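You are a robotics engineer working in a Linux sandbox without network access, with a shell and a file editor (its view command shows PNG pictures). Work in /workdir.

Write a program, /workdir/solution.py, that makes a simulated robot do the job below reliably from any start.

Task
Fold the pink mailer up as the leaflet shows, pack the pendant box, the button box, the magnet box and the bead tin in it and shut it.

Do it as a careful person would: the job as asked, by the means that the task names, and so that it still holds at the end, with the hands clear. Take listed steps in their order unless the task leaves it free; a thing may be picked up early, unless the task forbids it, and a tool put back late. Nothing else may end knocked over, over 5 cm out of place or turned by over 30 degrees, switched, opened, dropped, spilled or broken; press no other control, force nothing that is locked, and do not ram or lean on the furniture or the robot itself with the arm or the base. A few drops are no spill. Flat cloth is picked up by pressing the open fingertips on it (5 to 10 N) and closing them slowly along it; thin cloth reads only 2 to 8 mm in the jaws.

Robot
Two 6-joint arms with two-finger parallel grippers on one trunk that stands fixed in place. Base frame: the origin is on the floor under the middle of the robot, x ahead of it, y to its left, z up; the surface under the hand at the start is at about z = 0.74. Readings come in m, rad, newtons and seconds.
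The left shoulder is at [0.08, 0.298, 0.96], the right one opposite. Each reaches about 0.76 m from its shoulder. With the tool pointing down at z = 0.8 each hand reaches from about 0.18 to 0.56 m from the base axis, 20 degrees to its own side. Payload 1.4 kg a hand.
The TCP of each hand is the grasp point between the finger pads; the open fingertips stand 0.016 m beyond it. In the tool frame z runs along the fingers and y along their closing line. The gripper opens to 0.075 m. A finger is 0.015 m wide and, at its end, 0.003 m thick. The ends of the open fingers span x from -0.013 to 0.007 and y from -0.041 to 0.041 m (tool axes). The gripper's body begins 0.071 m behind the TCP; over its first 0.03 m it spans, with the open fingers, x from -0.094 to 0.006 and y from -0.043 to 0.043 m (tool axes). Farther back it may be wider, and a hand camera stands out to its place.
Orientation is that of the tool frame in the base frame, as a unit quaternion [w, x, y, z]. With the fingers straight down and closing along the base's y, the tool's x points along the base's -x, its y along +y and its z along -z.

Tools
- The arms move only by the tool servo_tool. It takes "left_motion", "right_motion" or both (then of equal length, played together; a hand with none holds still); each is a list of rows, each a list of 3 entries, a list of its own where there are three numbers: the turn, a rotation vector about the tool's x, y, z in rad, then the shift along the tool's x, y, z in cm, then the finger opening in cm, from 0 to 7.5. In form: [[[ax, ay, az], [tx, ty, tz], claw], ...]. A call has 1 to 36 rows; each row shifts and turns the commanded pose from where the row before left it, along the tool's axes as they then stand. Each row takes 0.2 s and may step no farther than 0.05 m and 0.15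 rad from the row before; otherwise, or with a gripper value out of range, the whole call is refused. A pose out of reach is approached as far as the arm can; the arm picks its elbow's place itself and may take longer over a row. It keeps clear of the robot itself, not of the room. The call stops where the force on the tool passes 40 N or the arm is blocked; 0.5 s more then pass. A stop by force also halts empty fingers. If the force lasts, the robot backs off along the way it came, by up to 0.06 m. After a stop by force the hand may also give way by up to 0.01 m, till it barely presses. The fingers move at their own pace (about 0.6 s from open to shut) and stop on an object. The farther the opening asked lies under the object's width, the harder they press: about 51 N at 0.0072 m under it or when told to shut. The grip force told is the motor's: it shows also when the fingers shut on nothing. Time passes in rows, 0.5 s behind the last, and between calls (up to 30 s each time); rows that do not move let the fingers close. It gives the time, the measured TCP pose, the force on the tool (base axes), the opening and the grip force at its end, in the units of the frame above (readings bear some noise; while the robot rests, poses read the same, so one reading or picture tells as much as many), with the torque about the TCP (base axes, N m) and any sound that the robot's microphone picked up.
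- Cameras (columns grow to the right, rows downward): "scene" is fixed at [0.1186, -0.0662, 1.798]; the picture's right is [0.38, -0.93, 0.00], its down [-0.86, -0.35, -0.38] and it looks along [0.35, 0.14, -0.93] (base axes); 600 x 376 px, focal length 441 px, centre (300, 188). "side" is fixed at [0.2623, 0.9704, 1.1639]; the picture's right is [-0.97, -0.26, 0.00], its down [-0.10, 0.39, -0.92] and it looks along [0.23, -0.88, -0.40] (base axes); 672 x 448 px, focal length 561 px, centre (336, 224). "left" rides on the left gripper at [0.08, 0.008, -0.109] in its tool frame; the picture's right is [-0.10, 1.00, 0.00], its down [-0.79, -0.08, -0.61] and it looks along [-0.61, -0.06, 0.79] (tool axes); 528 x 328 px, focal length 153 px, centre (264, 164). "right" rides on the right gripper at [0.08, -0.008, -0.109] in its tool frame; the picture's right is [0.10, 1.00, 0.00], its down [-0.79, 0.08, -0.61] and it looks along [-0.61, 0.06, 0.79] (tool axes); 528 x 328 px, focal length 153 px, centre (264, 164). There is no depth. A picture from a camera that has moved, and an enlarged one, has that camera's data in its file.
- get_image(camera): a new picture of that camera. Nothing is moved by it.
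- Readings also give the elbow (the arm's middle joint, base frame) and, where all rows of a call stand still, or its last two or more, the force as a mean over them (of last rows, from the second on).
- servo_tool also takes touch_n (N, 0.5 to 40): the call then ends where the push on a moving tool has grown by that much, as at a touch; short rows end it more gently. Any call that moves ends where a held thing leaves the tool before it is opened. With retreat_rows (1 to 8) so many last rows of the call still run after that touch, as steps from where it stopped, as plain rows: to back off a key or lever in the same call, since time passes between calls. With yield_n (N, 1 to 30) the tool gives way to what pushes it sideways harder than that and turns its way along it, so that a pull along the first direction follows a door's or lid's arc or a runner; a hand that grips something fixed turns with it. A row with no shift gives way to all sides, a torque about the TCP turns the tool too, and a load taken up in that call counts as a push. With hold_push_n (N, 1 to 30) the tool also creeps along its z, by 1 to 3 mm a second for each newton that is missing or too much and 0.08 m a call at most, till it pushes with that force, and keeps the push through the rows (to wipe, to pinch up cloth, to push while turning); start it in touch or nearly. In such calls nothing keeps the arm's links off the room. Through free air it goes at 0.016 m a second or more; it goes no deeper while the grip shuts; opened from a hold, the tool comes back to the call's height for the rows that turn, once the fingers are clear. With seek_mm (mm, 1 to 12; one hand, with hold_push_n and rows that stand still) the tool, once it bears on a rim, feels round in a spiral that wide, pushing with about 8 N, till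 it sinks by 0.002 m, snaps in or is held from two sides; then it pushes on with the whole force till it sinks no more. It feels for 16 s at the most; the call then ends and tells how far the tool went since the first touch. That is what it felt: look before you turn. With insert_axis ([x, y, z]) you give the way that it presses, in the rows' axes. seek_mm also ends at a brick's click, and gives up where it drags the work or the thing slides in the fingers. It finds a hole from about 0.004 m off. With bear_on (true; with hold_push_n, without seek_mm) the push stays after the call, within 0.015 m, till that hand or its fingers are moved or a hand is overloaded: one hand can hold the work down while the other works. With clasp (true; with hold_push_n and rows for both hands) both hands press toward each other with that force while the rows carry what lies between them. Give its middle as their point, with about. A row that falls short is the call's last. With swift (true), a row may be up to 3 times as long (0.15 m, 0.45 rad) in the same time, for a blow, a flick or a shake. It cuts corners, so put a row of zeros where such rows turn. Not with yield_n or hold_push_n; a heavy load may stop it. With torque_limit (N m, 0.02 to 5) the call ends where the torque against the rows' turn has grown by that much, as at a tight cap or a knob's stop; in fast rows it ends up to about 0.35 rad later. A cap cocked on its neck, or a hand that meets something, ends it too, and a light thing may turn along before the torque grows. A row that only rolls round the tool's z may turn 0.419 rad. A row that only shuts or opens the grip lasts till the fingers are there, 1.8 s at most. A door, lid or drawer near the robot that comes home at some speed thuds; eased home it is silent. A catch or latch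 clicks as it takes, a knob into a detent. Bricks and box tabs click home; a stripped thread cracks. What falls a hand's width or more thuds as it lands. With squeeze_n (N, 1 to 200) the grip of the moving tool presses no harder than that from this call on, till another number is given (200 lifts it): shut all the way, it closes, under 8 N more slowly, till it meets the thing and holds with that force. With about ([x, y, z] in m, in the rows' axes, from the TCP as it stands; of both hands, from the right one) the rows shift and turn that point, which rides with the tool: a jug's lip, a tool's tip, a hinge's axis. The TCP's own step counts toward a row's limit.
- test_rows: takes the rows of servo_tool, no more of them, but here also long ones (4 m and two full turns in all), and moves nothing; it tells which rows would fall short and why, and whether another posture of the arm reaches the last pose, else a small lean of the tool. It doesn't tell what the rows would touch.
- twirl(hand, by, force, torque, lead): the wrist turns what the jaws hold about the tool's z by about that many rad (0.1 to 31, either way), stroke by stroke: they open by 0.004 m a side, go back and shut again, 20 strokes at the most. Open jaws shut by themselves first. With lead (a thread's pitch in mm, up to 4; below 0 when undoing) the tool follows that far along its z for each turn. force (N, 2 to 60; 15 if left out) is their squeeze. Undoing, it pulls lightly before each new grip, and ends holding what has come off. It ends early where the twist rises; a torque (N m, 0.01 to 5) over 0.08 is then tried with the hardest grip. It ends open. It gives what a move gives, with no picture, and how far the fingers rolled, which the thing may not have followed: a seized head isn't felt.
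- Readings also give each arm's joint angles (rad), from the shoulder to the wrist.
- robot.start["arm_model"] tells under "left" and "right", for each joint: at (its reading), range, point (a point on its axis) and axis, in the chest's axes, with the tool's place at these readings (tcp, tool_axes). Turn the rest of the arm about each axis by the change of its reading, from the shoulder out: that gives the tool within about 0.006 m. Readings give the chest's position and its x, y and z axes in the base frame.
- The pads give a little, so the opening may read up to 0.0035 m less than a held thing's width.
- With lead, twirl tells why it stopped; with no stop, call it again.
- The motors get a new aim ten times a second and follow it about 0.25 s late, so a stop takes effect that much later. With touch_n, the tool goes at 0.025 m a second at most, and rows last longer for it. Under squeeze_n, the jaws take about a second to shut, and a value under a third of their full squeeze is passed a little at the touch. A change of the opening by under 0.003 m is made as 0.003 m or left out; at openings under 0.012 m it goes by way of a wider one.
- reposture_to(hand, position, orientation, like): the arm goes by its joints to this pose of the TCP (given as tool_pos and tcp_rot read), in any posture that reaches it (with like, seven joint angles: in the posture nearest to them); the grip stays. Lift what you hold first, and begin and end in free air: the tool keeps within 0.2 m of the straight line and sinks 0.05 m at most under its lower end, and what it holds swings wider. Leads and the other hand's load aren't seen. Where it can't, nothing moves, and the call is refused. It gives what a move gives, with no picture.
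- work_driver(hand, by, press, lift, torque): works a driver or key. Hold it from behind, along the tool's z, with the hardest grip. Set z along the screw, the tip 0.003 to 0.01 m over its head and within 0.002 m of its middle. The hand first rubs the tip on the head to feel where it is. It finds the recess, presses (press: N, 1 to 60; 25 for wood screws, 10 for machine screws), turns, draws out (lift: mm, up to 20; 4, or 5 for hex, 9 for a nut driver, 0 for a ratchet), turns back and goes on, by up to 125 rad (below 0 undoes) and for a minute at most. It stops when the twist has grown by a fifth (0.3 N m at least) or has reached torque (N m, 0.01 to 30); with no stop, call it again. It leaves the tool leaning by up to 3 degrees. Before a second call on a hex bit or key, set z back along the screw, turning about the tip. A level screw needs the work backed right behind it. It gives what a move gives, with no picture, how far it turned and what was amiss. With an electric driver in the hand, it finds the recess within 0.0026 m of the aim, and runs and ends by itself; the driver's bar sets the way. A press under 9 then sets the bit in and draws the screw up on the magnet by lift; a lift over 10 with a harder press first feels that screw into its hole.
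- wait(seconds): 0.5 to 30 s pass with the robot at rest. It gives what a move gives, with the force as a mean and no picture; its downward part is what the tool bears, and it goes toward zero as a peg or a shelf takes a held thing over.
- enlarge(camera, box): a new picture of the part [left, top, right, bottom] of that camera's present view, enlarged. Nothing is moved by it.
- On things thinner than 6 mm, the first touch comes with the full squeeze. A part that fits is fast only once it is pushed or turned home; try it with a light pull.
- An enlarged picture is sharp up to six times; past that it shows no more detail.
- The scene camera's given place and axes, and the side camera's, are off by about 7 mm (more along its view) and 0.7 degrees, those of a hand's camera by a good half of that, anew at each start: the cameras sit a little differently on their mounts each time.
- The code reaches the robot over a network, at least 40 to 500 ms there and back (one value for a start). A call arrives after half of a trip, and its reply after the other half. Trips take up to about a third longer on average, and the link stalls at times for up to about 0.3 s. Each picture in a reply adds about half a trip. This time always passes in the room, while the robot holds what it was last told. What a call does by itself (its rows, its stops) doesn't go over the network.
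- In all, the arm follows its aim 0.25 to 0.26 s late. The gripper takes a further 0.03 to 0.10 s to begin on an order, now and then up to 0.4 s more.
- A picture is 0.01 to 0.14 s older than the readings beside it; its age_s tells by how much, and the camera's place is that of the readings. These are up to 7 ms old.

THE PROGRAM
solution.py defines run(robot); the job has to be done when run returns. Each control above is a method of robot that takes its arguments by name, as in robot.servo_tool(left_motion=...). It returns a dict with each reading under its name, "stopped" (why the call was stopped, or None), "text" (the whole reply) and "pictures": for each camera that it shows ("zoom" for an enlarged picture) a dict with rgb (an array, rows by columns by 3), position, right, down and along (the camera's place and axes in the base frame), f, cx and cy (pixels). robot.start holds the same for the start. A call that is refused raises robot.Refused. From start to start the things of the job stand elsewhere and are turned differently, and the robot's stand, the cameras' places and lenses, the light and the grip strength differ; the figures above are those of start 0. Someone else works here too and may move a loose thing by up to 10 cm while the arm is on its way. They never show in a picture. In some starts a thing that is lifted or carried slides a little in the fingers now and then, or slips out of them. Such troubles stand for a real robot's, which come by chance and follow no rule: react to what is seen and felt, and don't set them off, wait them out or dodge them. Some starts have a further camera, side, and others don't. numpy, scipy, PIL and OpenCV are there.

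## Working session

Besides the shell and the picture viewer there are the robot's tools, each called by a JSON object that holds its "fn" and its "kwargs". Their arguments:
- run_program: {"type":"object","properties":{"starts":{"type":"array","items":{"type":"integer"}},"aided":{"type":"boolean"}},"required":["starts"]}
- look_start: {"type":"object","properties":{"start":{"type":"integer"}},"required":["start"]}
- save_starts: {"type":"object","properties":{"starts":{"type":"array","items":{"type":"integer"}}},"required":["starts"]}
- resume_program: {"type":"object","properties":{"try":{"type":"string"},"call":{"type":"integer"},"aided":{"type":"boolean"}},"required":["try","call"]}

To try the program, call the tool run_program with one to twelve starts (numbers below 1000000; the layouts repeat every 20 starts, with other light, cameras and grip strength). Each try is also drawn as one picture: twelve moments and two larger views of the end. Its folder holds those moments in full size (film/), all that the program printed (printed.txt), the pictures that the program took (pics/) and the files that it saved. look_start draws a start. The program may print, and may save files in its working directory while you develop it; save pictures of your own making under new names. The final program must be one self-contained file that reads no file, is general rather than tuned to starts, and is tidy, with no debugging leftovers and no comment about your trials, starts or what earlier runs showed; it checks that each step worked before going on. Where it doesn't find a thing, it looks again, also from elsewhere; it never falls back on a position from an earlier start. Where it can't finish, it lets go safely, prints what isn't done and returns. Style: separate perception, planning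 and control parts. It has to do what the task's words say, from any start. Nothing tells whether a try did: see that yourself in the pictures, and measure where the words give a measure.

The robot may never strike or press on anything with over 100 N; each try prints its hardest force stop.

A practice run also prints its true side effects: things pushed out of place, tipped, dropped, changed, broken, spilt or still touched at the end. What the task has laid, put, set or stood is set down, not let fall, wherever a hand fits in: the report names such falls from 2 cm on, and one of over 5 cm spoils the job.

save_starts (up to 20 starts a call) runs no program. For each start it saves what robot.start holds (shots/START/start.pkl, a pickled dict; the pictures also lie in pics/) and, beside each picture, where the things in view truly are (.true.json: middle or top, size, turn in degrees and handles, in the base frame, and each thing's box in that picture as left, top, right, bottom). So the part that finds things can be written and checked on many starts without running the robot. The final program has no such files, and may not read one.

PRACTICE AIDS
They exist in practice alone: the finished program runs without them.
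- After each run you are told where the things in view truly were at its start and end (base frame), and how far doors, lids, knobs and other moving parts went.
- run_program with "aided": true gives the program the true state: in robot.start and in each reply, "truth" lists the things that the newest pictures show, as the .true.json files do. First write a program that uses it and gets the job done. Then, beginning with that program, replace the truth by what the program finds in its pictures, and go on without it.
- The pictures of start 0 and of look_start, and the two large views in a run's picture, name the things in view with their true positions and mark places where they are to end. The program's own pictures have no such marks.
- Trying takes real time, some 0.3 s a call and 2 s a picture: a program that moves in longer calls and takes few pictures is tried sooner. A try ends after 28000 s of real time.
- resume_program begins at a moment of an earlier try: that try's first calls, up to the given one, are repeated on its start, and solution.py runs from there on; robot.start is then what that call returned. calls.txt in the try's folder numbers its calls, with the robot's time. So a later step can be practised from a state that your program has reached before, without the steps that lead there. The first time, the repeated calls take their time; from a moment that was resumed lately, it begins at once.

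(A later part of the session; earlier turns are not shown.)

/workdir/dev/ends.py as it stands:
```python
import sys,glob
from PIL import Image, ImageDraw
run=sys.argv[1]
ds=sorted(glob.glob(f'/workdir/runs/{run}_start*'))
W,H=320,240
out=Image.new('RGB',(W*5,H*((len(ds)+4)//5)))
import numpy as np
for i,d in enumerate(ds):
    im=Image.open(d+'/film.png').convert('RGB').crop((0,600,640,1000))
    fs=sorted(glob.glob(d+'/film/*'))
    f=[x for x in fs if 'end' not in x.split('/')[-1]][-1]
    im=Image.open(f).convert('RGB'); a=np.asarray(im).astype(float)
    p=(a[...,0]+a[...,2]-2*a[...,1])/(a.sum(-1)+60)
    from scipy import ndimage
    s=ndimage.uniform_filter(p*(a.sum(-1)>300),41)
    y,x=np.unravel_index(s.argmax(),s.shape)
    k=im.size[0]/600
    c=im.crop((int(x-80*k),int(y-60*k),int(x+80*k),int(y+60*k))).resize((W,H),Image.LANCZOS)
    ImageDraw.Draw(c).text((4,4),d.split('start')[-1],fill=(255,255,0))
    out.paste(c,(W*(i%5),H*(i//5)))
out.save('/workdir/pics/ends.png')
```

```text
truly, parts that move: pink mailer left front ear turns from 90 (shut) to 0 (open) degrees: -0 at the start, -35.3 to 154.5 on the way, 89.6 at the end; pink mailer front wall turns from 90 (shut) to 0 (open) degrees: -0 at the start, -0.5 to 150.4 on the way, 89.3 at the end; pink mailer left inner wall turns from 90 (shut) to 0 (open) degrees: 0 at the start, -0.1 to 135.6 on the way, 88.9 at the end; pink mailer left wall top turns from 90 (shut) to 0 (open) degrees: 0 at the start, -1.1 to 95 on the way, 90.5 at the end; pink mailer left back ear turns from 90 (shut) to 0 (open) degrees: 0 at the start, -52.8 to 155.1 on the way, 89.9 at the end; pink mailer left lid wing turns from 90 (shut) to 0 (open) degrees: 0 at the start, 0 to 164.9 on the way, 95.4 at the end; pink mailer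 left outer wall turns from 90 (shut) to 0 (open) degrees: -0 at the start, -0.1 to 90.3 on the way, 89.7 at the end; pink mailer right front ear turns from 90 (shut) to 0 (open) degrees: -0 at the start, -35.4 to 164.7 on the way, 89.5 at the end
The mailer is folded, packed and shut.

start 123: the program ran to its end; ended at 894 s after 626 calls; force stops 0; side effects: none; picture: runs/098_start123/film.png
truly, at the start (base frame, m): pink mailer middle [0.353, -0.019, 0.741], turned -69.0 degrees; pendant box middle [0.447, 0.404, 0.748], turned -177.0 degrees; pink mailer inside top [0.356, -0.017, 0.743], turned -69.0 degrees; button box middle [0.418, 0.262, 0.748], turned -9.0 degrees; magnet box middle [0.533, -0.173, 0.748], turned -53.0 degrees; bead tin middle [0.32, -0.257, 0.748], turned -112.0 degrees; pink mailer left outer wall middle [0.31, 0.096, 0.741], turned to -0.0 degrees (shut 90.0, open 0.0); pink mailer left wall top middle [0.295, 0.135, 0.741], turned to 0.0 degrees (shut 90.0, open 0.0); pink mailer right front ear middle [0.306, -0.146, 0.741], turned to -0.0 degrees (shut 90.0, open 0.0); pink mailer left inner wall middle [0.28, 0.173, 0.741], turned to 0.0 degrees (shut 90.0, open 0.0); pink mailer front wall middle [0.269, -0.05, 0.741], turned to -0.0 degrees (shut 90.0, open 0.0); pink mailer right outer wall middle [0.395, -0.133, 0.741], turned to -0.0 degrees (shut 90.0, open 0.0); pink mailer left back ear middle [0.399, 0.109, 0.741], turned to 0.0 degrees (shut 90.0, open 0.0); pink mailer left front ear middle [0.234, 0.047, 0.741], turned to -0.0 degrees (shut 90.0, open 0.0); pink mailer right wall top middle [0.41, -0.172, 0.741], turned to 0.0 degrees (shut 90.0, open 0.0); pink mailer right inner wall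 middle [0.425, -0.21, 0.741], turned to 0.0 degrees (shut 90.0, open 0.0)
truly, at the end (base frame, m): pink mailer middle [0.415, 0.013, 0.741], turned -91.0 degrees; pendant box middle [0.416, 0.017, 0.751], turned 179.0 degrees; pink mailer inside top [0.419, 0.012, 0.743], turned -91.0 degrees; button box middle [0.41, 0.018, 0.766], turned -1.0 degrees; magnet box middle [0.409, 0.013, 0.782], turned -91.0 degrees; bead tin middle [0.41, 0.013, 0.797], turned -123.0 degrees; pink mailer left wall top middle [0.417, 0.093, 0.818], turned to 90.9 degrees (shut 90.0, open 0.0); pink mailer right wall top middle [0.413, -0.068, 0.818], turned to 91.1 degrees (shut 90.0, open 0.0); pink mailer left front ear middle [0.388, 0.093, 0.779], turned to 89.5 degrees (shut 90.0, open 0.0); pink mailer left outer wall middle [0.417, 0.096, 0.78], turned to 89.7 degrees (shut 90.0, open 0.0); pink mailer left inner wall middle [0.417, 0.089, 0.781], turned to 88.6 degrees (shut 90.0, open 0.0); pink mailer left lid wing middle [0.419, 0.083, 0.788], turned to 92.8 degrees (shut 90.0, open 0.0); pink mailer right front ear middle [0.384, -0.067, 0.779], turned to 89.5 degrees (shut 90.0, open 0.0); pink mailer right outer wall middle [0.413, -0.071, 0.78], turned to 89.7 degrees (shut 90.0, open 0.0); pink mailer left back ear middle [0.445, 0.092, 0.778], turned to 89.5 degrees (shut 90.0, open 0.0); pink mailer right inner wall middle [0.413, -0.064, 0.781], turned to 88.3 degrees (shut 90.0, open 0.0)
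truly, parts that move: pink mailer left outer wall turns from 90 (shut) to 0 (open) degrees: -0 at the start, -0.5 to 90.4 on the way, 89.7 at the end; pink mailer left wall top turns from 90 (shut) to 0 (open) degrees: 0 at the start, 0 to 94.8 on the way, 90.9 at the end; pink mailer right front ear turns from 90 (shut) to 0 (open) degrees: -0 at the start, -51.1 to 163.9 on the way, 89.5 at the end; pink mailer left inner wall turns from 90 (shut) to 0 (open) degrees: 0 at the start, 0 to 137.8 on the way, 88.6 at the end; pink mailer front wall turns from 90 (shut) to 0 (open) degrees: -0 at the start, -0.1 to 154.7 on the way, 89.3 at the end; pink mailer right outer wall turns from 90 (shut) to 0 (open) degrees: -0 at the start, -0.6 to 90.4 on the way, 89.7 at the end; pink mailer left back ear turns from 90 (shut) to 0 (open) degrees: 0 at the start, -58.1 to 154.7 on the way, 89.5 at the end; pink mailer left front ear turns from 90 (shut) to 0 (open) degrees: -0 at the start, -51.1 to 152.1 on the way, 89.5 at the end
The mailer is folded, packed and shut.

start 124: the program ran to its end; ended at 903 s after 599 calls; force stops 0; side effects: none; picture: runs/098_start124/film.png
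truly, at the start (base frame, m): pink mailer middle [0.469, 0.158, 0.741], turned 146.0 degrees; pendant box middle [0.276, 0.398, 0.748], turned -75.0 degrees; pink mailer inside top [0.467, 0.155, 0.743], turned 146.0 degrees; button box middle [0.514, 0.508, 0.748], turned 72.0 degrees; magnet box middle [0.318, -0.232, 0.748], turned 157.0 degrees; bead tin middle [0.479, -0.243, 0.748], turned -100.0 degrees; pink mailer right wall top middle [0.333, 0.25, 0.741], turned to 0.0 degrees (shut 90.0, open 0.0); pink mailer tuck flap middle [0.322, -0.06, 0.741], turned to -0.0 degrees (shut 90.0, open 0.0); pink mailer right inner wall middle [0.299, 0.272, 0.741], turned to 0.0 degrees (shut 90.0, open 0.0); pink mailer right outer wall middle [0.368, 0.226, 0.741], turned to -0.0 degrees (shut 90.0, open 0.0); pink mailer right back ear middle [0.334, 0.142, 0.741], turned to 0.0 degrees (shut 90.0, open 0.0); pink mailer lid middle [0.369, 0.01, 0.741], turned to -0.0 degrees (shut 90.0, open 0.0); pink mailer right lid wing middle [0.287, 0.067, 0.741], turned to 0.0 degrees (shut 90.0, open 0.0); pink mailer right front ear middle [0.433, 0.289, 0.741], turned to -0.0 degrees (shut 90.0, open 0.0); pink mailer left lid wing middle [0.453, -0.045, 0.741], turned to 0.0 degrees (shut 90.0, open 0.0); pink mailer back wall middle [0.419, 0.083, 0.741], turned to -0.0 degrees (shut 90.0, open 0.0)
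truly, at the end (base frame, m): pink mailer middle [0.416, 0.011, 0.741], turned -91.0 degrees; pendant box middle [0.414, 0.012, 0.751], turned -92.0 degrees; pink mailer inside top [0.42, 0.011, 0.743], turned -91.0 degrees; button box middle [0.412, 0.013, 0.766], turned -1.0 degrees; magnet box middle [0.415, 0.01, 0.782], turned 179.0 degrees; bead tin middle [0.413, 0.009, 0.797], turned -109.0 degrees; pink mailer left wall top middle [0.417, 0.091, 0.818], turned to 91.1 degrees (shut 90.0, open 0.0); pink mailer right wall top middle [0.414, -0.069, 0.818], turned to 91.3 degrees (shut 90.0, open 0.0); pink mailer left front ear middle [0.388, 0.091, 0.779], turned to 89.8 degrees (shut 90.0, open 0.0); pink mailer left outer wall middle [0.417, 0.094, 0.78], turned to 89.7 degrees (shut 90.0, open 0.0); pink mailer right front ear middle [0.385, -0.069, 0.779], turned to 89.5 degrees (shut 90.0, open 0.0); pink mailer right outer wall middle [0.414, -0.073, 0.78], turned to 89.7 degrees (shut 90.0, open 0.0); pink mailer left inner wall middle [0.417, 0.087, 0.781], turned to 88.3 degrees (shut 90.0, open 0.0); pink mailer left lid wing middle [0.42, 0.081, 0.788], turned to 93.9 degrees (shut 90.0, open 0.0); pink mailer right inner wall middle [0.414, -0.066, 0.781], turned to 88.2 degrees (shut 90.0, open 0.0); pink mailer right lid wing middle [0.417, -0.06, 0.788], turned to 93.4 degrees (shut 90.0, open 0.0)
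truly, parts that move: pink mailer right wall top turns from 90 (shut) to 0 (open) degrees: 0 at the start, -0.4 to 92.4 on the way, 91.3 at the end; pink mailer tuck flap turns from 90 (shut) to 0 (open) degrees: -0 at the start, -1.5 to 121.1 on the way, 88.2 at the end; pink mailer right inner wall turns from 90 (shut) to 0 (open) degrees: 0 at the start, 0 to 137.6 on the way, 88.2 at the end; pink mailer right outer wall turns from 90 (shut) to 0 (open) degrees: -0 at the start, -0.7 to 90.4 on the way, 89.7 at the end; pink mailer right back ear turns from 90 (shut) to 0 (open) degrees: 0 at the start, -46.1 to 160 on the way, 89.5 at the end; pink mailer lid turns from 90 (shut) to 0 (open) degrees: -0 at the start, -11.5 to 91.5 on the way, 91.5 at the end; pink mailer right lid wing turns from 90 (shut) to 0 (open) degrees: 0 at the start, -1.3 to 161.7 on the way, 93.4 at the end; pink mailer right front ear turns from 90 (shut) to 0 (open) degrees: -0 at the start, -30.9 to 159 on the way, 89.5 at the end
The mailer is folded, packed and shut.

start 125: the program ran to its end; ended at 977 s after 586 calls; force stops 0; side effects: none; picture: runs/098_start125/film.png
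truly, at the start (base frame, m): pink mailer middle [0.423, -0.032, 0.741], turned -96.0 degrees; pendant box middle [0.632, 0.16, 0.748], turned -98.0 degrees; pink mailer inside top [0.427, -0.032, 0.743], turned -96.0 degrees; button box middle [0.475, 0.319, 0.748], turned -107.0 degrees; magnet box middle [0.453, -0.412, 0.748], turned -133.0 degrees; bead tin middle [0.314, -0.251, 0.748], turned 121.0 degrees; pink mailer left front ear middle [0.346, 0.081, 0.741], turned to -0.0 degrees (shut 90.0, open 0.0); pink mailer right wall top middle [0.404, -0.194, 0.741], turned to 0.0 degrees (shut 90.0, open 0.0); pink mailer right front ear middle [0.323, -0.124, 0.741], turned to -0.0 degrees (shut 90.0, open 0.0); pink mailer right outer wall middle [0.409, -0.153, 0.741], turned to -0.0 degrees (shut 90.0, open 0.0); pink mailer right inner wall middle [0.399, -0.235, 0.741], turned to 0.0 degrees (shut 90.0, open 0.0); pink mailer left outer wall middle [0.436, 0.09, 0.741], turned to -0.0 degrees (shut 90.0, open 0.0); pink mailer front wall middle [0.334, -0.021, 0.741], turned to -0.0 degrees (shut 90.0, open 0.0); pink mailer left wall top middle [0.441, 0.131, 0.741], turned to 0.0 degrees (shut 90.0, open 0.0); pink mailer left inner wall middle [0.446, 0.172, 0.741], turned to 0.0 degrees (shut 90.0, open 0.0); pink mailer right back ear middle [0.499, -0.144, 0.741], turned to 0.0 degrees (shut 90.0, open 0.0)
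truly, at the end (base frame, m): pink mailer middle [0.403, 0.011, 0.741], turned -92.0 degrees; pendant box middle [0.403, 0.01, 0.751], turned -93.0 degrees; pink mailer inside top [0.407, 0.011, 0.743], turned -92.0 degrees; button box middle [0.399, 0.016, 0.766], turned -92.0 degrees; magnet box middle [0.397, 0.009, 0.782], turned -92.0 degrees; bead tin middle [0.399, 0.01, 0.797], turned 106.0 degrees; pink mailer left wall top middle [0.406, 0.091, 0.818], turned to 90.8 degrees (shut 90.0, open 0.0); pink mailer right wall top middle [0.4, -0.069, 0.818], turned to 90.9 degrees (shut 90.0, open 0.0); pink mailer left front ear middle [0.377, 0.093, 0.779], turned to 89.5 degrees (shut 90.0, open 0.0); pink mailer left outer wall middle [0.407, 0.095, 0.78], turned to 89.7 degrees (shut 90.0, open 0.0); pink mailer right outer wall middle [0.399, -0.072, 0.78], turned to 89.7 degrees (shut 90.0, open 0.0); pink mailer right front ear middle [0.371, -0.067, 0.779], turned to 89.5 degrees (shut 90.0, open 0.0); pink mailer left inner wall middle [0.406, 0.088, 0.781], turned to 88.6 degrees (shut 90.0, open 0.0); pink mailer left lid wing middle [0.409, 0.082, 0.788], turned to 93.3 degrees (shut 90.0, open 0.0); pink mailer right inner wall middle [0.4, -0.065, 0.781], turned to 88.5 degrees (shut 90.0, open 0.0); pink mailer right lid wing middle [0.403, -0.059, 0.788], turned to 93.5 degrees (shut 90.0, open 0.0)
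truly, parts that move: pink mailer left front ear turns from 90 (shut) to 0 (open) degrees: -0 at the start, -41.3 to 158.7 on the way, 89.5 at the end; pink mailer right wall top turns from 90 (shut) to 0 (open) degrees: 0 at the start, -0.3 to 92.4 on the way, 90.9 at the end; pink mailer right front ear turns from 90 (shut) to 0 (open) degrees: -0 at the start, -41.2 to 163.1 on the way, 89.5 at the end; pink mailer right outer wall turns from 90 (shut) to 0 (open) degrees: -0 at the start, -0.6 to 90.4 on the way, 89.7 at the end; pink mailer right inner wall turns from 90 (shut) to 0 (open) degrees: 0 at the start, -0.1 to 136.9 on the way, 88.5 at the end; pink mailer left outer wall turns from 90 (shut) to 0 (open) degrees: -0 at the start, -2.2 to 90.4 on the way, 89.7 at the end; pink mailer front wall turns from 90 (shut) to 0 (open) degrees: -0 at the start, -0 to 152 on the way, 89.3 at the end; pink mailer left wall top turns from 90 (shut) to 0 (open) degrees: 0 at the start, -0.6 to 95.1 on the way, 90.8 at the end
The mailer is folded, packed and shut.

start 126: the program ran to its end; ended at 891 s after 584 calls; force stops 0; side effects: none; picture: runs/098_start126/film.png
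truly, at the start (base frame, m): pink mailer middle [0.338, -0.009, 0.741], turned -88.0 degrees; pendant box middle [0.331, 0.31, 0.748], turned -82.0 degrees; pink mailer inside top [0.342, -0.008, 0.743], turned -88.0 degrees; button box middle [0.439, 0.269, 0.748], turned 50.0 degrees; magnet box middle [0.295, -0.321, 0.748], turned 90.0 degrees; bead tin middle [0.217, -0.218, 0.748], turned -86.0 degrees; pink mailer left wall top middle [0.33, 0.155, 0.741], turned to 0.0 degrees (shut 90.0, open 0.0); pink mailer left inner wall middle [0.329, 0.196, 0.741], turned to 0.0 degrees (shut 90.0, open 0.0); pink mailer left outer wall middle [0.332, 0.113, 0.741], turned to -0.0 degrees (shut 90.0, open 0.0); pink mailer left back ear middle [0.422, 0.098, 0.741], turned to 0.0 degrees (shut 90.0, open 0.0); pink mailer right wall top middle [0.345, -0.172, 0.741], turned to 0.0 degrees (shut 90.0, open 0.0); pink mailer right outer wall middle [0.343, -0.13, 0.741], turned to -0.0 degrees (shut 90.0, open 0.0); pink mailer right front ear middle [0.254, -0.115, 0.741], turned to -0.0 degrees (shut 90.0, open 0.0); pink mailer left front ear middle [0.245, 0.09, 0.741], turned to -0.0 degrees (shut 90.0, open 0.0); pink mailer right inner wall middle [0.347, -0.213, 0.741], turned to 0.0 degrees (shut 90.0, open 0.0); pink mailer left lid wing middle [0.51, 0.099, 0.741], turned to 0.0 degrees (shut 90.0, open 0.0)
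truly, at the end (base frame, m): pink mailer middle [0.414, 0.002, 0.741], turned -91.0 degrees; pendant box middle [0.415, 0.003, 0.751], turned -91.0 degrees; pink mailer inside top [0.418, 0.002, 0.743], turned -91.0 degrees; button box middle [0.41, 0.002, 0.766], turned -1.0 degrees; magnet box middle [0.41, -0.001, 0.782], turned 88.0 degrees; bead tin middle [0.408, -0.002, 0.797], turned -115.0 degrees; pink mailer left wall top middle [0.416, 0.082, 0.818], turned to 90.5 degrees (shut 90.0, open 0.0); pink mailer right wall top middle [0.412, -0.079, 0.818], turned to 92.6 degrees (shut 90.0, open 0.0); pink mailer left front ear middle [0.387, 0.082, 0.779], turned to 89.8 degrees (shut 90.0, open 0.0); pink mailer left outer wall middle [0.416, 0.085, 0.78], turned to 89.7 degrees (shut 90.0, open 0.0); pink mailer right front ear middle [0.383, -0.078, 0.779], turned to 89.5 degrees (shut 90.0, open 0.0); pink mailer left inner wall middle [0.416, 0.078, 0.781], turned to 88.9 degrees (shut 90.0, open 0.0); pink mailer right outer wall middle [0.412, -0.082, 0.78], turned to 89.7 degrees (shut 90.0, open 0.0); pink mailer left lid wing middle [0.418, 0.071, 0.788], turned to 95.0 degrees (shut 90.0, open 0.0); pink mailer right inner wall middle [0.412, -0.075, 0.781], turned to 86.8 degrees (shut 90.0, open 0.0); pink mailer right lid wing middle [0.415, -0.069, 0.788], turned to 93.6 degrees (shut 90.0, open 0.0)
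truly, parts that move: pink mailer left wall top turns from 90 (shut) to 0 (open) degrees: 0 at the start, -0.3 to 94.9 on the way, 90.5 at the end; pink mailer left inner wall turns from 90 (shut) to 0 (open) degrees: 0 at the start, 0 to 137.8 on the way, 88.9 at the end; pink mailer left outer wall turns from 90 (shut) to 0 (open) degrees: -0 at the start, -2.1 to 90.3 on the way, 89.7 at the end; pink mailer left back ear turns from 90 (shut) to 0 (open) degrees: 0 at the start, -57.3 to 159 on the way, 90 at the end; pink mailer right wall top turns from 90 (shut) to 0 (open) degrees: 0 at the start, -0.3 to 94.9 on the way, 92.6 at the end; pink mailer right outer wall turns from 90 (shut) to 0 (open) degrees: -0 at the start, -0.7 to 90.4 on the way, 89.7 at the end; pink mailer right front ear turns from 90 (shut) to 0 (open) degrees: -0 at the start, -56.7 to 157.6 on the way, 89.5 at the end; pink mailer left front ear turns from 90 (shut) to 0 (open) degrees: -0 at the start, -56.7 to 156.2 on the way, 89.8 at the end
The mailer is folded, packed and shut.

start 127: the program ran to its end; ended at 846 s after 579 calls; force stops 0; side effects: none; picture: runs/098_start127/film.png
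truly, at the start (base frame, m): pink mailer middle [0.403, 0.099, 0.741], turned -94.0 degrees; pendant box middle [0.417, 0.489, 0.748], turned 4.0 degrees; pink mailer inside top [0.407, 0.099, 0.743], turned -94.0 degrees; button box middle [0.31, 0.318, 0.748], turned 43.0 degrees; magnet box middle [0.502, -0.24, 0.748], turned -103.0 degrees; bead tin middle [0.289, -0.089, 0.748], turned -152.0 degrees; pink mailer left front ear middle [0.321, 0.207, 0.741], turned to -0.0 degrees (shut 90.0, open 0.0); pink mailer left outer wall middle [0.411, 0.221, 0.741], turned to -0.0 degrees (shut 90.0, open 0.0); pink mailer left wall top middle [0.414, 0.262, 0.741], turned to 0.0 degrees (shut 90.0, open 0.0); pink mailer right front ear middle [0.308, 0.002, 0.741], turned to -0.0 degrees (shut 90.0, open 0.0); pink mailer left inner wall middle [0.416, 0.303, 0.741], turned to 0.0 degrees (shut 90.0, open 0.0); pink mailer front wall middle [0.313, 0.105, 0.741], turned to -0.0 degrees (shut 90.0, open 0.0); pink mailer right outer wall middle [0.395, -0.023, 0.741], turned to -0.0 degrees (shut 90.0, open 0.0); pink mailer right wall top middle [0.392, -0.065, 0.741], turned to 0.0 degrees (shut 90.0, open 0.0); pink mailer right inner wall middle [0.389, -0.105, 0.741], turned to 0.0 degrees (shut 90.0, open 0.0); pink mailer left back ear middle [0.498, 0.196, 0.741], turned to 0.0 degrees (shut 90.0, open 0.0)
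truly, at the end (base frame, m): pink mailer middle [0.406, 0.012, 0.741], turned -93.0 degrees; pendant box middle [0.405, 0.014, 0.751], turned -3.0 degrees; pink mailer inside top [0.41, 0.012, 0.743], turned -93.0 degrees; button box middle [0.401, 0.016, 0.766], turned -3.0 degrees; magnet box middle [0.398, 0.015, 0.782], turned -92.0 degrees; bead tin middle [0.399, 0.015, 0.797], turned -167.0 degrees; pink mailer left wall top middle [0.411, 0.092, 0.818], turned to 90.5 degrees (shut 90.0, open 0.0); pink mailer right wall top middle [0.401, -0.068, 0.818], turned to 92.6 degrees (shut 90.0, open 0.0); pink mailer left front ear middle [0.382, 0.094, 0.779], turned to 89.5 degrees (shut 90.0, open 0.0); pink mailer left outer wall middle [0.411, 0.096, 0.78], turned to 89.7 degrees (shut 90.0, open 0.0); pink mailer right outer wall middle [0.401, -0.071, 0.78], turned to 89.7 degrees (shut 90.0, open 0.0); pink mailer right front ear middle [0.373, -0.066, 0.779], turned to 89.5 degrees (shut 90.0, open 0.0); pink mailer left inner wall middle [0.411, 0.088, 0.781], turned to 89.0 degrees (shut 90.0, open 0.0); pink mailer left lid wing middle [0.413, 0.082, 0.788], turned to 94.6 degrees (shut 90.0, open 0.0); pink mailer right inner wall middle [0.402, -0.064, 0.781], turned to 86.8 degrees (shut 90.0, open 0.0); pink mailer right lid wing middle [0.405, -0.059, 0.788], turned to 92.6 degrees (shut 90.0, open 0.0)
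truly, parts that move: pink mailer left front ear turns from 90 (shut) to 0 (open) degrees: -0 at the start, -46.8 to 152.7 on the way, 89.5 at the end; pink mailer left outer wall turns from 90 (shut) to 0 (open) degrees: -0 at the start, -0.1 to 90.4 on the way, 89.7 at the end; pink mailer left wall top turns from 90 (shut) to 0 (open) degrees: 0 at the start, 0 to 92.3 on the way, 90.5 at the end; pink mailer right front ear turns from 90 (shut) to 0 (open) degrees: -0 at the start, -46.7 to 164.1 on the way, 89.5 at the end; pink mailer left inner wall turns from 90 (shut) to 0 (open) degrees: 0 at the start, 0 to 135.1 on the way, 89 at the end; pink mailer front wall turns from 90 (shut) to 0 (open) degrees: -0 at the start, -0 to 153.5 on the way, 89.3 at the end; pink mailer right outer wall turns from 90 (shut) to 0 (open) degrees: -0 at the start, -0.6 to 90.4 on the way, 89.7 at the end; pink mailer right wall top turns from 90 (shut) to 0 (open) degrees: 0 at the start, -0.3 to 94.9 on the way, 92.6 at the end
The mailer is folded, packed and shut.

start 128: the program ran to its end; ended at 826 s after 586 calls; force stops 0; side effects: none; picture: runs/098_start128/film.png
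truly, at the start (base frame, m): pink mailer middle [0.408, 0.005, 0.741], turned -100.0 degrees; pendant box middle [0.561, 0.236, 0.748], turned 86.0 degrees; pink mailer inside top [0.412, 0.004, 0.743], turned -100.0 degrees; button box middle [0.403, 0.33, 0.748], turned 65.0 degrees; magnet box middle [0.493, -0.251, 0.748], turned 35.0 degrees; bead tin middle [0.327, -0.318, 0.748], turned 131.0 degrees; pink mailer right front ear middle [0.303, -0.081, 0.741], turned to -0.0 degrees (shut 90.0, open 0.0); pink mailer left front ear middle [0.338, 0.122, 0.741], turned to -0.0 degrees (shut 90.0, open 0.0); pink mailer right outer wall middle [0.387, -0.115, 0.741], turned to -0.0 degrees (shut 90.0, open 0.0); pink mailer left outer wall middle [0.429, 0.125, 0.741], turned to -0.0 degrees (shut 90.0, open 0.0); pink mailer left wall top middle [0.436, 0.167, 0.741], turned to 0.0 degrees (shut 90.0, open 0.0); pink mailer right wall top middle [0.38, -0.156, 0.741], turned to 0.0 degrees (shut 90.0, open 0.0); pink mailer left inner wall middle [0.443, 0.207, 0.741], turned to 0.0 degrees (shut 90.0, open 0.0); pink mailer right inner wall middle [0.373, -0.197, 0.741], turned to 0.0 degrees (shut 90.0, open 0.0); pink mailer front wall middle [0.319, 0.021, 0.741], turned to -0.0 degrees (shut 90.0, open 0.0); pink mailer right back ear middle [0.477, -0.111, 0.741], turned to 0.0 degrees (shut 90.0, open 0.0)
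truly, at the end (base frame, m): pink mailer middle [0.416, 0.01, 0.741], turned -93.0 degrees; pendant box middle [0.416, 0.013, 0.751], turned 88.0 degrees; pink mailer inside top [0.42, 0.01, 0.743], turned -93.0 degrees; button box middle [0.413, 0.013, 0.766], turned -3.0 degrees; magnet box middle [0.414, 0.008, 0.782], turned -1.0 degrees; bead tin middle [0.41, 0.008, 0.797], turned 135.0 degrees; pink mailer left wall top middle [0.42, 0.09, 0.818], turned to 90.7 degrees (shut 90.0, open 0.0); pink mailer right wall top middle [0.412, -0.07, 0.818], turned to 90.6 degrees (shut 90.0, open 0.0); pink mailer left front ear middle [0.391, 0.092, 0.779], turned to 89.5 degrees (shut 90.0, open 0.0); pink mailer left outer wall middle [0.42, 0.094, 0.78], turned to 89.7 degrees (shut 90.0, open 0.0); pink mailer right outer wall middle [0.412, -0.073, 0.78], turned to 89.7 degrees (shut 90.0, open 0.0); pink mailer right front ear middle [0.383, -0.068, 0.779], turned to 89.5 degrees (shut 90.0, open 0.0); pink mailer left inner wall middle [0.42, 0.087, 0.781], turned to 88.7 degrees (shut 90.0, open 0.0); pink mailer left lid wing middle [0.423, 0.081, 0.788], turned to 91.8 degrees (shut 90.0, open 0.0); pink mailer right inner wall middle [0.413, -0.066, 0.781], turned to 88.9 degrees (shut 90.0, open 0.0); pink mailer right lid wing middle [0.416, -0.06, 0.788], turned to 93.1 degrees (shut 90.0, open 0.0)
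truly, parts that move: pink mailer right front ear turns from 90 (shut) to 0 (open) degrees: -0 at the start, -36.1 to 157.7 on the way, 89.5 at the end; pink mailer left front ear turns from 90 (shut) to 0 (open) degrees: -0 at the start, -35.9 to 154.7 on the way, 89.5 at the end; pink mailer right outer wall turns from 90 (shut) to 0 (open) degrees: -0 at the start, -0.7 to 90.3 on the way, 89.7 at the end; pink mailer left outer wall turns from 90 (shut) to 0 (open) degrees: -0 at the start, -0.7 to 90.3 on the way, 89.7 at the end; pink mailer left wall top turns from 90 (shut) to 0 (open) degrees: 0 at the start, -0.5 to 94.4 on the way, 90.7 at the end; pink mailer right wall top turns from 90 (shut) to 0 (open) degrees: 0 at the start, -0.1 to 91.7 on the way, 90.6 at the end; pink mailer left inner wall turns from 90 (shut) to 0 (open) degrees: 0 at the start, 0 to 135.6 on the way, 88.7 at the end; pink mailer right inner wall turns from 90 (shut) to 0 (open) degrees: 0 at the start, 0 to 136.6 on the way, 88.9 at the end
The mailer is folded, packed and shut.

start 129: the program ran to its end; ended at 880 s after 582 calls; force stops 0; side effects: none; picture: runs/098_start129/film.png
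truly, at the start (base frame, m): pink mailer middle [0.355, 0.094, 0.741], turned -88.0 degrees; pendant box middle [0.263, 0.366, 0.748], turned -143.0 degrees; pink mailer inside top [0.359, 0.095, 0.743], turned -88.0 degrees; button box middle [0.464, 0.319, 0.748], turned -152.0 degrees; magnet box middle [0.356, -0.23, 0.748], turned -170.0 degrees; bead tin middle [0.523, -0.25, 0.748], turned -69.0 degrees; pink mailer left outer wall middle [0.351, 0.216, 0.741], turned to -0.0 degrees (shut 90.0, open 0.0); pink mailer right inner wall middle [0.362, -0.11, 0.741], turned to 0.0 degrees (shut 90.0, open 0.0); pink mailer left wall top middle [0.349, 0.258, 0.741], turned to 0.0 degrees (shut 90.0, open 0.0); pink mailer right wall top middle [0.36, -0.069, 0.741], turned to 0.0 degrees (shut 90.0, open 0.0); pink mailer left back ear middle [0.44, 0.2, 0.741], turned to 0.0 degrees (shut 90.0, open 0.0); pink mailer left inner wall middle [0.348, 0.299, 0.741], turned to 0.0 degrees (shut 90.0, open 0.0); pink mailer right outer wall middle [0.359, -0.027, 0.741], turned to -0.0 degrees (shut 90.0, open 0.0); pink mailer right front ear middle [0.27, -0.011, 0.741], turned to -0.0 degrees (shut 90.0, open 0.0); pink mailer left front ear middle [0.263, 0.194, 0.741], turned to -0.0 degrees (shut 90.0, open 0.0); pink mailer back wall middle [0.445, 0.097, 0.741], turned to -0.0 degrees (shut 90.0, open 0.0)
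truly, at the end (base frame, m): pink mailer middle [0.418, 0.009, 0.741], turned -93.0 degrees; pendant box middle [0.415, 0.011, 0.751], turned 177.0 degrees; pink mailer inside top [0.422, 0.009, 0.743], turned -93.0 degrees; button box middle [0.412, 0.011, 0.766], turned 177.0 degrees; magnet box middle [0.416, 0.009, 0.782], turned 178.0 degrees; bead tin middle [0.413, 0.009, 0.797], turned -79.0 degrees; pink mailer left wall top middle [0.422, 0.09, 0.818], turned to 91.4 degrees (shut 90.0, open 0.0); pink mailer right wall top middle [0.415, -0.071, 0.818], turned to 92.0 degrees (shut 90.0, open 0.0); pink mailer left front ear middle [0.393, 0.091, 0.779], turned to 89.5 degrees (shut 90.0, open 0.0); pink mailer left outer wall middle [0.422, 0.093, 0.78], turned to 89.7 degrees (shut 90.0, open 0.0); pink mailer left inner wall middle [0.422, 0.086, 0.781], turned to 88.0 degrees (shut 90.0, open 0.0); pink mailer left lid wing middle [0.425, 0.079, 0.788], turned to 93.9 degrees (shut 90.0, open 0.0); pink mailer right outer wall middle [0.414, -0.074, 0.78], turned to 89.7 degrees (shut 90.0, open 0.0); pink mailer right front ear middle [0.386, -0.069, 0.779], turned to 89.5 degrees (shut 90.0, open 0.0); pink mailer left back ear middle [0.45, 0.088, 0.778], turned to 89.5 degrees (shut 90.0, open 0.0); pink mailer right inner wall middle [0.415, -0.067, 0.781], turned to 87.4 degrees (shut 90.0, open 0.0)
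truly, parts that move: pink mailer left outer wall turns from 90 (shut) to 0 (open) degrees: -0 at the start, -0.6 to 90.4 on the way, 89.7 at the end; pink mailer right inner wall turns from 90 (shut) to 0 (open) degrees: 0 at the start, 0 to 138.3 on the way, 87.4 at the end; pink mailer left wall top turns from 90 (shut) to 0 (open) degrees: 0 at the start, -0.2 to 94.9 on the way, 91.4 at the end; pink mailer right wall top turns from 90 (shut) to 0 (open) degrees: 0 at the start, -0.2 to 92.8 on the way, 92 at the end; pink mailer left back ear turns from 90 (shut) to 0 (open) degrees: 0 at the start, -51.9 to 157.3 on the way, 89.5 at the end; pink mailer left inner wall turns from 90 (shut) to 0 (open) degrees: 0 at the start, 0 to 137.2 on the way, 88 at the end; pink mailer right outer wall turns from 90 (shut) to 0 (open) degrees: -0 at the start, -0.7 to 90.4 on the way, 89.7 at the end; pink mailer right front ear turns from 90 (shut) to 0 (open) degrees: -0 at the start, -43.1 to 158.5 on the way, 89.5 at the end
The mailer is folded, packed and shut.
```

```bash
cd /workdir && python3 dev/ends.py 098 && for s in 120 121 122 123 124 125 126 127 128 129; do echo "$s: $(cat runs/098_start$s/printed.txt | tr '\n' '|')"; done
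```

```text
120: The mailer is folded, packed and shut.|
121: The mailer is folded, packed and shut.|
122: The mailer is folded, packed and shut.|
123: The mailer is folded, packed and shut.|
124: The mailer is folded, packed and shut.|
125: The mailer is folded, packed and shut.|
126: The mailer is folded, packed and shut.|
127: The mailer is folded, packed and shut.|
128: The mailer is folded, packed and shut.|
129: The mailer is folded, packed and shut.|
```

View /workdir/pics/ends.png

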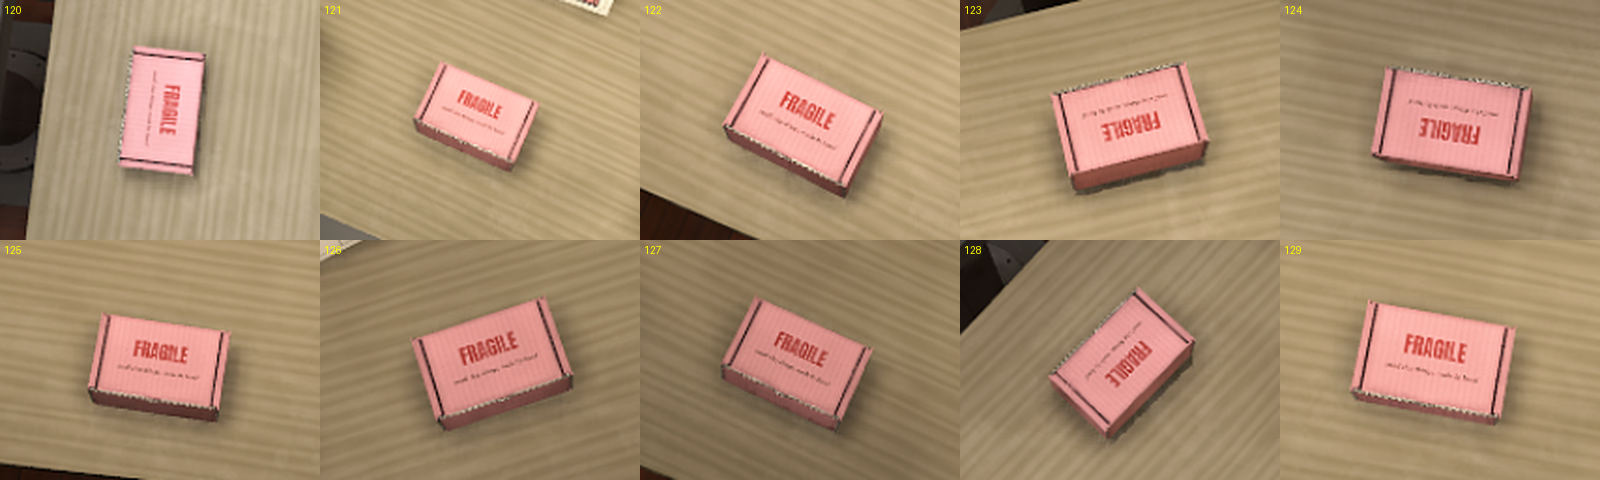

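{"fn": "run_program", "kwargs": {"starts": [130,131,132,133,134,135,136,137,138,139]}}

```text
start 130: the program ran to its end; ended at 864 s after 588 calls; force stops 0; side effects: none; picture: runs/099_start130/film.png
truly, at the start (base frame, m): pink mailer middle [0.457, -0.012, 0.741], turned -69.0 degrees; pendant box middle [0.395, 0.279, 0.748], turned -52.0 degrees; pink mailer inside top [0.461, -0.011, 0.743], turned -69.0 degrees; button box middle [0.541, 0.277, 0.748], turned -139.0 degrees; magnet box middle [0.673, -0.22, 0.748], turned -70.0 degrees; bead tin middle [0.489, -0.35, 0.748], turned -11.0 degrees; pink mailer left front ear middle [0.338, 0.053, 0.741], turned to -0.0 degrees (shut 90.0, open 0.0); pink mailer left inner wall middle [0.385, 0.179, 0.741], turned to 0.0 degrees (shut 90.0, open 0.0); pink mailer left wall top middle [0.399, 0.141, 0.741], turned to 0.0 degrees (shut 90.0, open 0.0); pink mailer left outer wall middle [0.414, 0.102, 0.741], turned to -0.0 degrees (shut 90.0, open 0.0); pink mailer front wall middle [0.373, -0.044, 0.741], turned to -0.0 degrees (shut 90.0, open 0.0); pink mailer left back ear middle [0.504, 0.115, 0.741], turned to 0.0 degrees (shut 90.0, open 0.0); pink mailer back wall middle [0.542, 0.019, 0.741], turned to -0.0 degrees (shut 90.0, open 0.0); pink mailer left lid wing middle [0.588, 0.144, 0.741], turned to 0.0 degrees (shut 90.0, open 0.0); pink mailer right front ear middle [0.411, -0.14, 0.741], turned to -0.0 degrees (shut 90.0, open 0.0); pink mailer right outer wall middle [0.5, -0.127, 0.741], turned to -0.0 degrees (shut 90.0, open 0.0)
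truly, at the end (base frame, m): pink mailer middle [0.4, 0.009, 0.741], turned -92.0 degrees; pendant box middle [0.396, 0.012, 0.751], turned -3.0 degrees; pink mailer inside top [0.404, 0.009, 0.743], turned -92.0 degrees; button box middle [0.394, 0.013, 0.766], turned 177.0 degrees; magnet box middle [0.401, 0.008, 0.782], turned -92.0 degrees; bead tin middle [0.398, 0.007, 0.797], turned 14.0 degrees; pink mailer left wall top middle [0.403, 0.089, 0.818], turned to 90.5 degrees (shut 90.0, open 0.0); pink mailer right wall top middle [0.397, -0.071, 0.819], turned to 89.5 degrees (shut 90.0, open 0.0); pink mailer left front ear middle [0.374, 0.09, 0.779], turned to 89.6 degrees (shut 90.0, open 0.0); pink mailer left outer wall middle [0.403, 0.092, 0.78], turned to 89.7 degrees (shut 90.0, open 0.0); pink mailer right front ear middle [0.368, -0.07, 0.779], turned to 89.5 degrees (shut 90.0, open 0.0); pink mailer right outer wall middle [0.397, -0.075, 0.78], turned to 89.7 degrees (shut 90.0, open 0.0); pink mailer left inner wall middle [0.403, 0.085, 0.781], turned to 89.0 degrees (shut 90.0, open 0.0); pink mailer left lid wing middle [0.406, 0.079, 0.788], turned to 93.1 degrees (shut 90.0, open 0.0); pink mailer right inner wall middle [0.397, -0.067, 0.781], turned to 90.0 degrees (shut 90.0, open 0.0); pink mailer right lid wing middle [0.4, -0.061, 0.788], turned to 94.7 degrees (shut 90.0, open 0.0)
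truly, parts that move: pink mailer left front ear turns from 90 (shut) to 0 (open) degrees: -0 at the start, -31.8 to 158.6 on the way, 89.6 at the end; pink mailer left inner wall turns from 90 (shut) to 0 (open) degrees: 0 at the start, 0 to 137.8 on the way, 89 at the end; pink mailer left wall top turns from 90 (shut) to 0 (open) degrees: 0 at the start, -0.3 to 94.6 on the way, 90.5 at the end; pink mailer left outer wall turns from 90 (shut) to 0 (open) degrees: -0 at the start, -0.1 to 90.4 on the way, 89.7 at the end; pink mailer front wall turns from 90 (shut) to 0 (open) degrees: -0 at the start, -0.1 to 149.7 on the way, 89.3 at the end; pink mailer left back ear turns from 90 (shut) to 0 (open) degrees: 0 at the start, -49.9 to 155.5 on the way, 89.5 at the end; pink mailer back wall turns from 90 (shut) to 0 (open) degrees: -0 at the start, -0.6 to 154.1 on the way, 89.3 at the end; pink mailer left lid wing turns from 90 (shut) to 0 (open) degrees: 0 at the start, -0.3 to 161.4 on the way, 93.1 at the end
The mailer is folded, packed and shut.

start 131: the program ran to its end; ended at 1132 s after 586 calls; force stops 0; side effects: none; picture: runs/099_start131/film.png
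truly, at the start (base frame, m): pink mailer middle [0.252, 0.054, 0.741], turned -68.0 degrees; pendant box middle [0.299, 0.359, 0.748], turned -22.0 degrees; pink mailer inside top [0.255, 0.056, 0.743], turned -68.0 degrees; button box middle [0.454, 0.33, 0.748], turned 1.0 degrees; magnet box middle [0.379, -0.221, 0.748], turned 41.0 degrees; bead tin middle [0.541, -0.109, 0.748], turned -10.0 degrees; pink mailer right outer wall middle [0.297, -0.059, 0.741], turned to -0.0 degrees (shut 90.0, open 0.0); pink mailer right front ear middle [0.207, -0.074, 0.741], turned to -0.0 degrees (shut 90.0, open 0.0); pink mailer right wall top middle [0.312, -0.098, 0.741], turned to 0.0 degrees (shut 90.0, open 0.0); pink mailer right back ear middle [0.372, -0.008, 0.741], turned to 0.0 degrees (shut 90.0, open 0.0); pink mailer right inner wall middle [0.327, -0.136, 0.741], turned to 0.0 degrees (shut 90.0, open 0.0); pink mailer front wall middle [0.168, 0.021, 0.741], turned to -0.0 degrees (shut 90.0, open 0.0); pink mailer back wall middle [0.335, 0.088, 0.741], turned to -0.0 degrees (shut 90.0, open 0.0); pink mailer left back ear middle [0.296, 0.183, 0.741], turned to 0.0 degrees (shut 90.0, open 0.0); pink mailer left lid wing middle [0.379, 0.213, 0.741], turned to 0.0 degrees (shut 90.0, open 0.0); pink mailer right lid wing middle [0.453, 0.027, 0.741], turned to 0.0 degrees (shut 90.0, open 0.0)
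truly, at the end (base frame, m): pink mailer middle [0.409, 0.006, 0.741], turned -92.0 degrees; pendant box middle [0.406, 0.009, 0.751], turned -2.0 degrees; pink mailer inside top [0.413, 0.006, 0.743], turned -92.0 degrees; button box middle [0.404, 0.009, 0.766], turned -1.0 degrees; magnet box middle [0.407, 0.001, 0.782], turned 0.0 degrees; bead tin middle [0.406, 0.003, 0.797], turned -34.0 degrees; pink mailer left wall top middle [0.412, 0.086, 0.818], turned to 90.9 degrees (shut 90.0, open 0.0); pink mailer right wall top middle [0.406, -0.074, 0.818], turned to 92.0 degrees (shut 90.0, open 0.0); pink mailer left front ear middle [0.383, 0.087, 0.779], turned to 89.9 degrees (shut 90.0, open 0.0); pink mailer left outer wall middle [0.412, 0.09, 0.78], turned to 89.7 degrees (shut 90.0, open 0.0); pink mailer left inner wall middle [0.412, 0.083, 0.781], turned to 88.6 degrees (shut 90.0, open 0.0); pink mailer right outer wall middle [0.406, -0.077, 0.78], turned to 89.7 degrees (shut 90.0, open 0.0); pink mailer right front ear middle [0.377, -0.073, 0.779], turned to 89.5 degrees (shut 90.0, open 0.0); pink mailer left lid wing middle [0.414, 0.076, 0.788], turned to 93.5 degrees (shut 90.0, open 0.0); pink mailer right inner wall middle [0.406, -0.07, 0.781], turned to 87.4 degrees (shut 90.0, open 0.0); pink mailer right lid wing middle [0.409, -0.064, 0.788], turned to 93.8 degrees (shut 90.0, open 0.0)
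truly, parts that move: pink mailer right outer wall turns from 90 (shut) to 0 (open) degrees: -0 at the start, -0.6 to 90.4 on the way, 89.7 at the end; pink mailer right front ear turns from 90 (shut) to 0 (open) degrees: -0 at the start, -43.8 to 162.1 on the way, 89.5 at the end; pink mailer right wall top turns from 90 (shut) to 0 (open) degrees: 0 at the start, -0.2 to 93.5 on the way, 92 at the end; pink mailer right back ear turns from 90 (shut) to 0 (open) degrees: 0 at the start, -53.3 to 158.9 on the way, 89.5 at the end; pink mailer right inner wall turns from 90 (shut) to 0 (open) degrees: 0 at the start, 0 to 136.6 on the way, 87.4 at the end; pink mailer front wall turns from 90 (shut) to 0 (open) degrees: -0 at the start, -0.1 to 152.6 on the way, 89.3 at the end; pink mailer back wall turns from 90 (shut) to 0 (open) degrees: -0 at the start, -0.6 to 154.9 on the way, 89.4 at the end; pink mailer left back ear turns from 90 (shut) to 0 (open) degrees: 0 at the start, -53.3 to 156.9 on the way, 90 at the end
The mailer is folded, packed and shut.

start 132: the program ran to its end; ended at 804 s after 539 calls; force stops 0; side effects: none; picture: runs/099_start132/film.png
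truly, at the start (base frame, m): pink mailer middle [0.329, 0.074, 0.741], turned -65.0 degrees; pendant box middle [0.312, 0.4, 0.748], turned 89.0 degrees; pink mailer inside top [0.333, 0.075, 0.743], turned -65.0 degrees; button box middle [0.467, 0.423, 0.748], turned -103.0 degrees; magnet box middle [0.45, -0.215, 0.748], turned 64.0 degrees; bead tin middle [0.278, -0.217, 0.748], turned 68.0 degrees; pink mailer right front ear middle [0.292, -0.057, 0.741], turned to -0.0 degrees (shut 90.0, open 0.0); pink mailer front wall middle [0.248, 0.036, 0.741], turned to -0.0 degrees (shut 90.0, open 0.0); pink mailer right outer wall middle [0.38, -0.037, 0.741], turned to -0.0 degrees (shut 90.0, open 0.0); pink mailer right wall top middle [0.398, -0.075, 0.741], turned to 0.0 degrees (shut 90.0, open 0.0); pink mailer right inner wall middle [0.415, -0.112, 0.741], turned to 0.0 degrees (shut 90.0, open 0.0); pink mailer left front ear middle [0.206, 0.13, 0.741], turned to -0.0 degrees (shut 90.0, open 0.0); pink mailer right back ear middle [0.453, 0.017, 0.741], turned to 0.0 degrees (shut 90.0, open 0.0); pink mailer left wall top middle [0.261, 0.222, 0.741], turned to 0.0 degrees (shut 90.0, open 0.0); pink mailer left inner wall middle [0.244, 0.26, 0.741], turned to 0.0 degrees (shut 90.0, open 0.0); pink mailer left outer wall middle [0.278, 0.184, 0.741], turned to -0.0 degrees (shut 90.0, open 0.0)
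truly, at the end (base frame, m): pink mailer middle [0.4, 0.006, 0.741], turned -93.0 degrees; pendant box middle [0.399, 0.009, 0.751], turned -4.0 degrees; pink mailer inside top [0.404, 0.005, 0.743], turned -93.0 degrees; button box middle [0.396, 0.012, 0.766], turned 174.0 degrees; magnet box middle [0.398, 0.008, 0.782], turned 86.0 degrees; bead tin middle [0.397, 0.004, 0.797], turned 74.0 degrees; pink mailer left wall top middle [0.405, 0.086, 0.818], turned to 91.8 degrees (shut 90.0, open 0.0); pink mailer right wall top middle [0.396, -0.074, 0.818], turned to 93.1 degrees (shut 90.0, open 0.0); pink mailer left front ear middle [0.376, 0.087, 0.779], turned to 89.7 degrees (shut 90.0, open 0.0); pink mailer left outer wall middle [0.405, 0.089, 0.78], turned to 89.7 degrees (shut 90.0, open 0.0); pink mailer left inner wall middle [0.404, 0.082, 0.781], turned to 87.6 degrees (shut 90.0, open 0.0); pink mailer left lid wing middle [0.407, 0.076, 0.788], turned to 93.5 degrees (shut 90.0, open 0.0); pink mailer right outer wall middle [0.395, -0.078, 0.78], turned to 89.7 degrees (shut 90.0, open 0.0); pink mailer right front ear middle [0.367, -0.073, 0.779], turned to 89.5 degrees (shut 90.0, open 0.0); pink mailer left back ear middle [0.432, 0.084, 0.778], turned to 89.7 degrees (shut 90.0, open 0.0); pink mailer right inner wall middle [0.396, -0.071, 0.781], turned to 86.4 degrees (shut 90.0, open 0.0)
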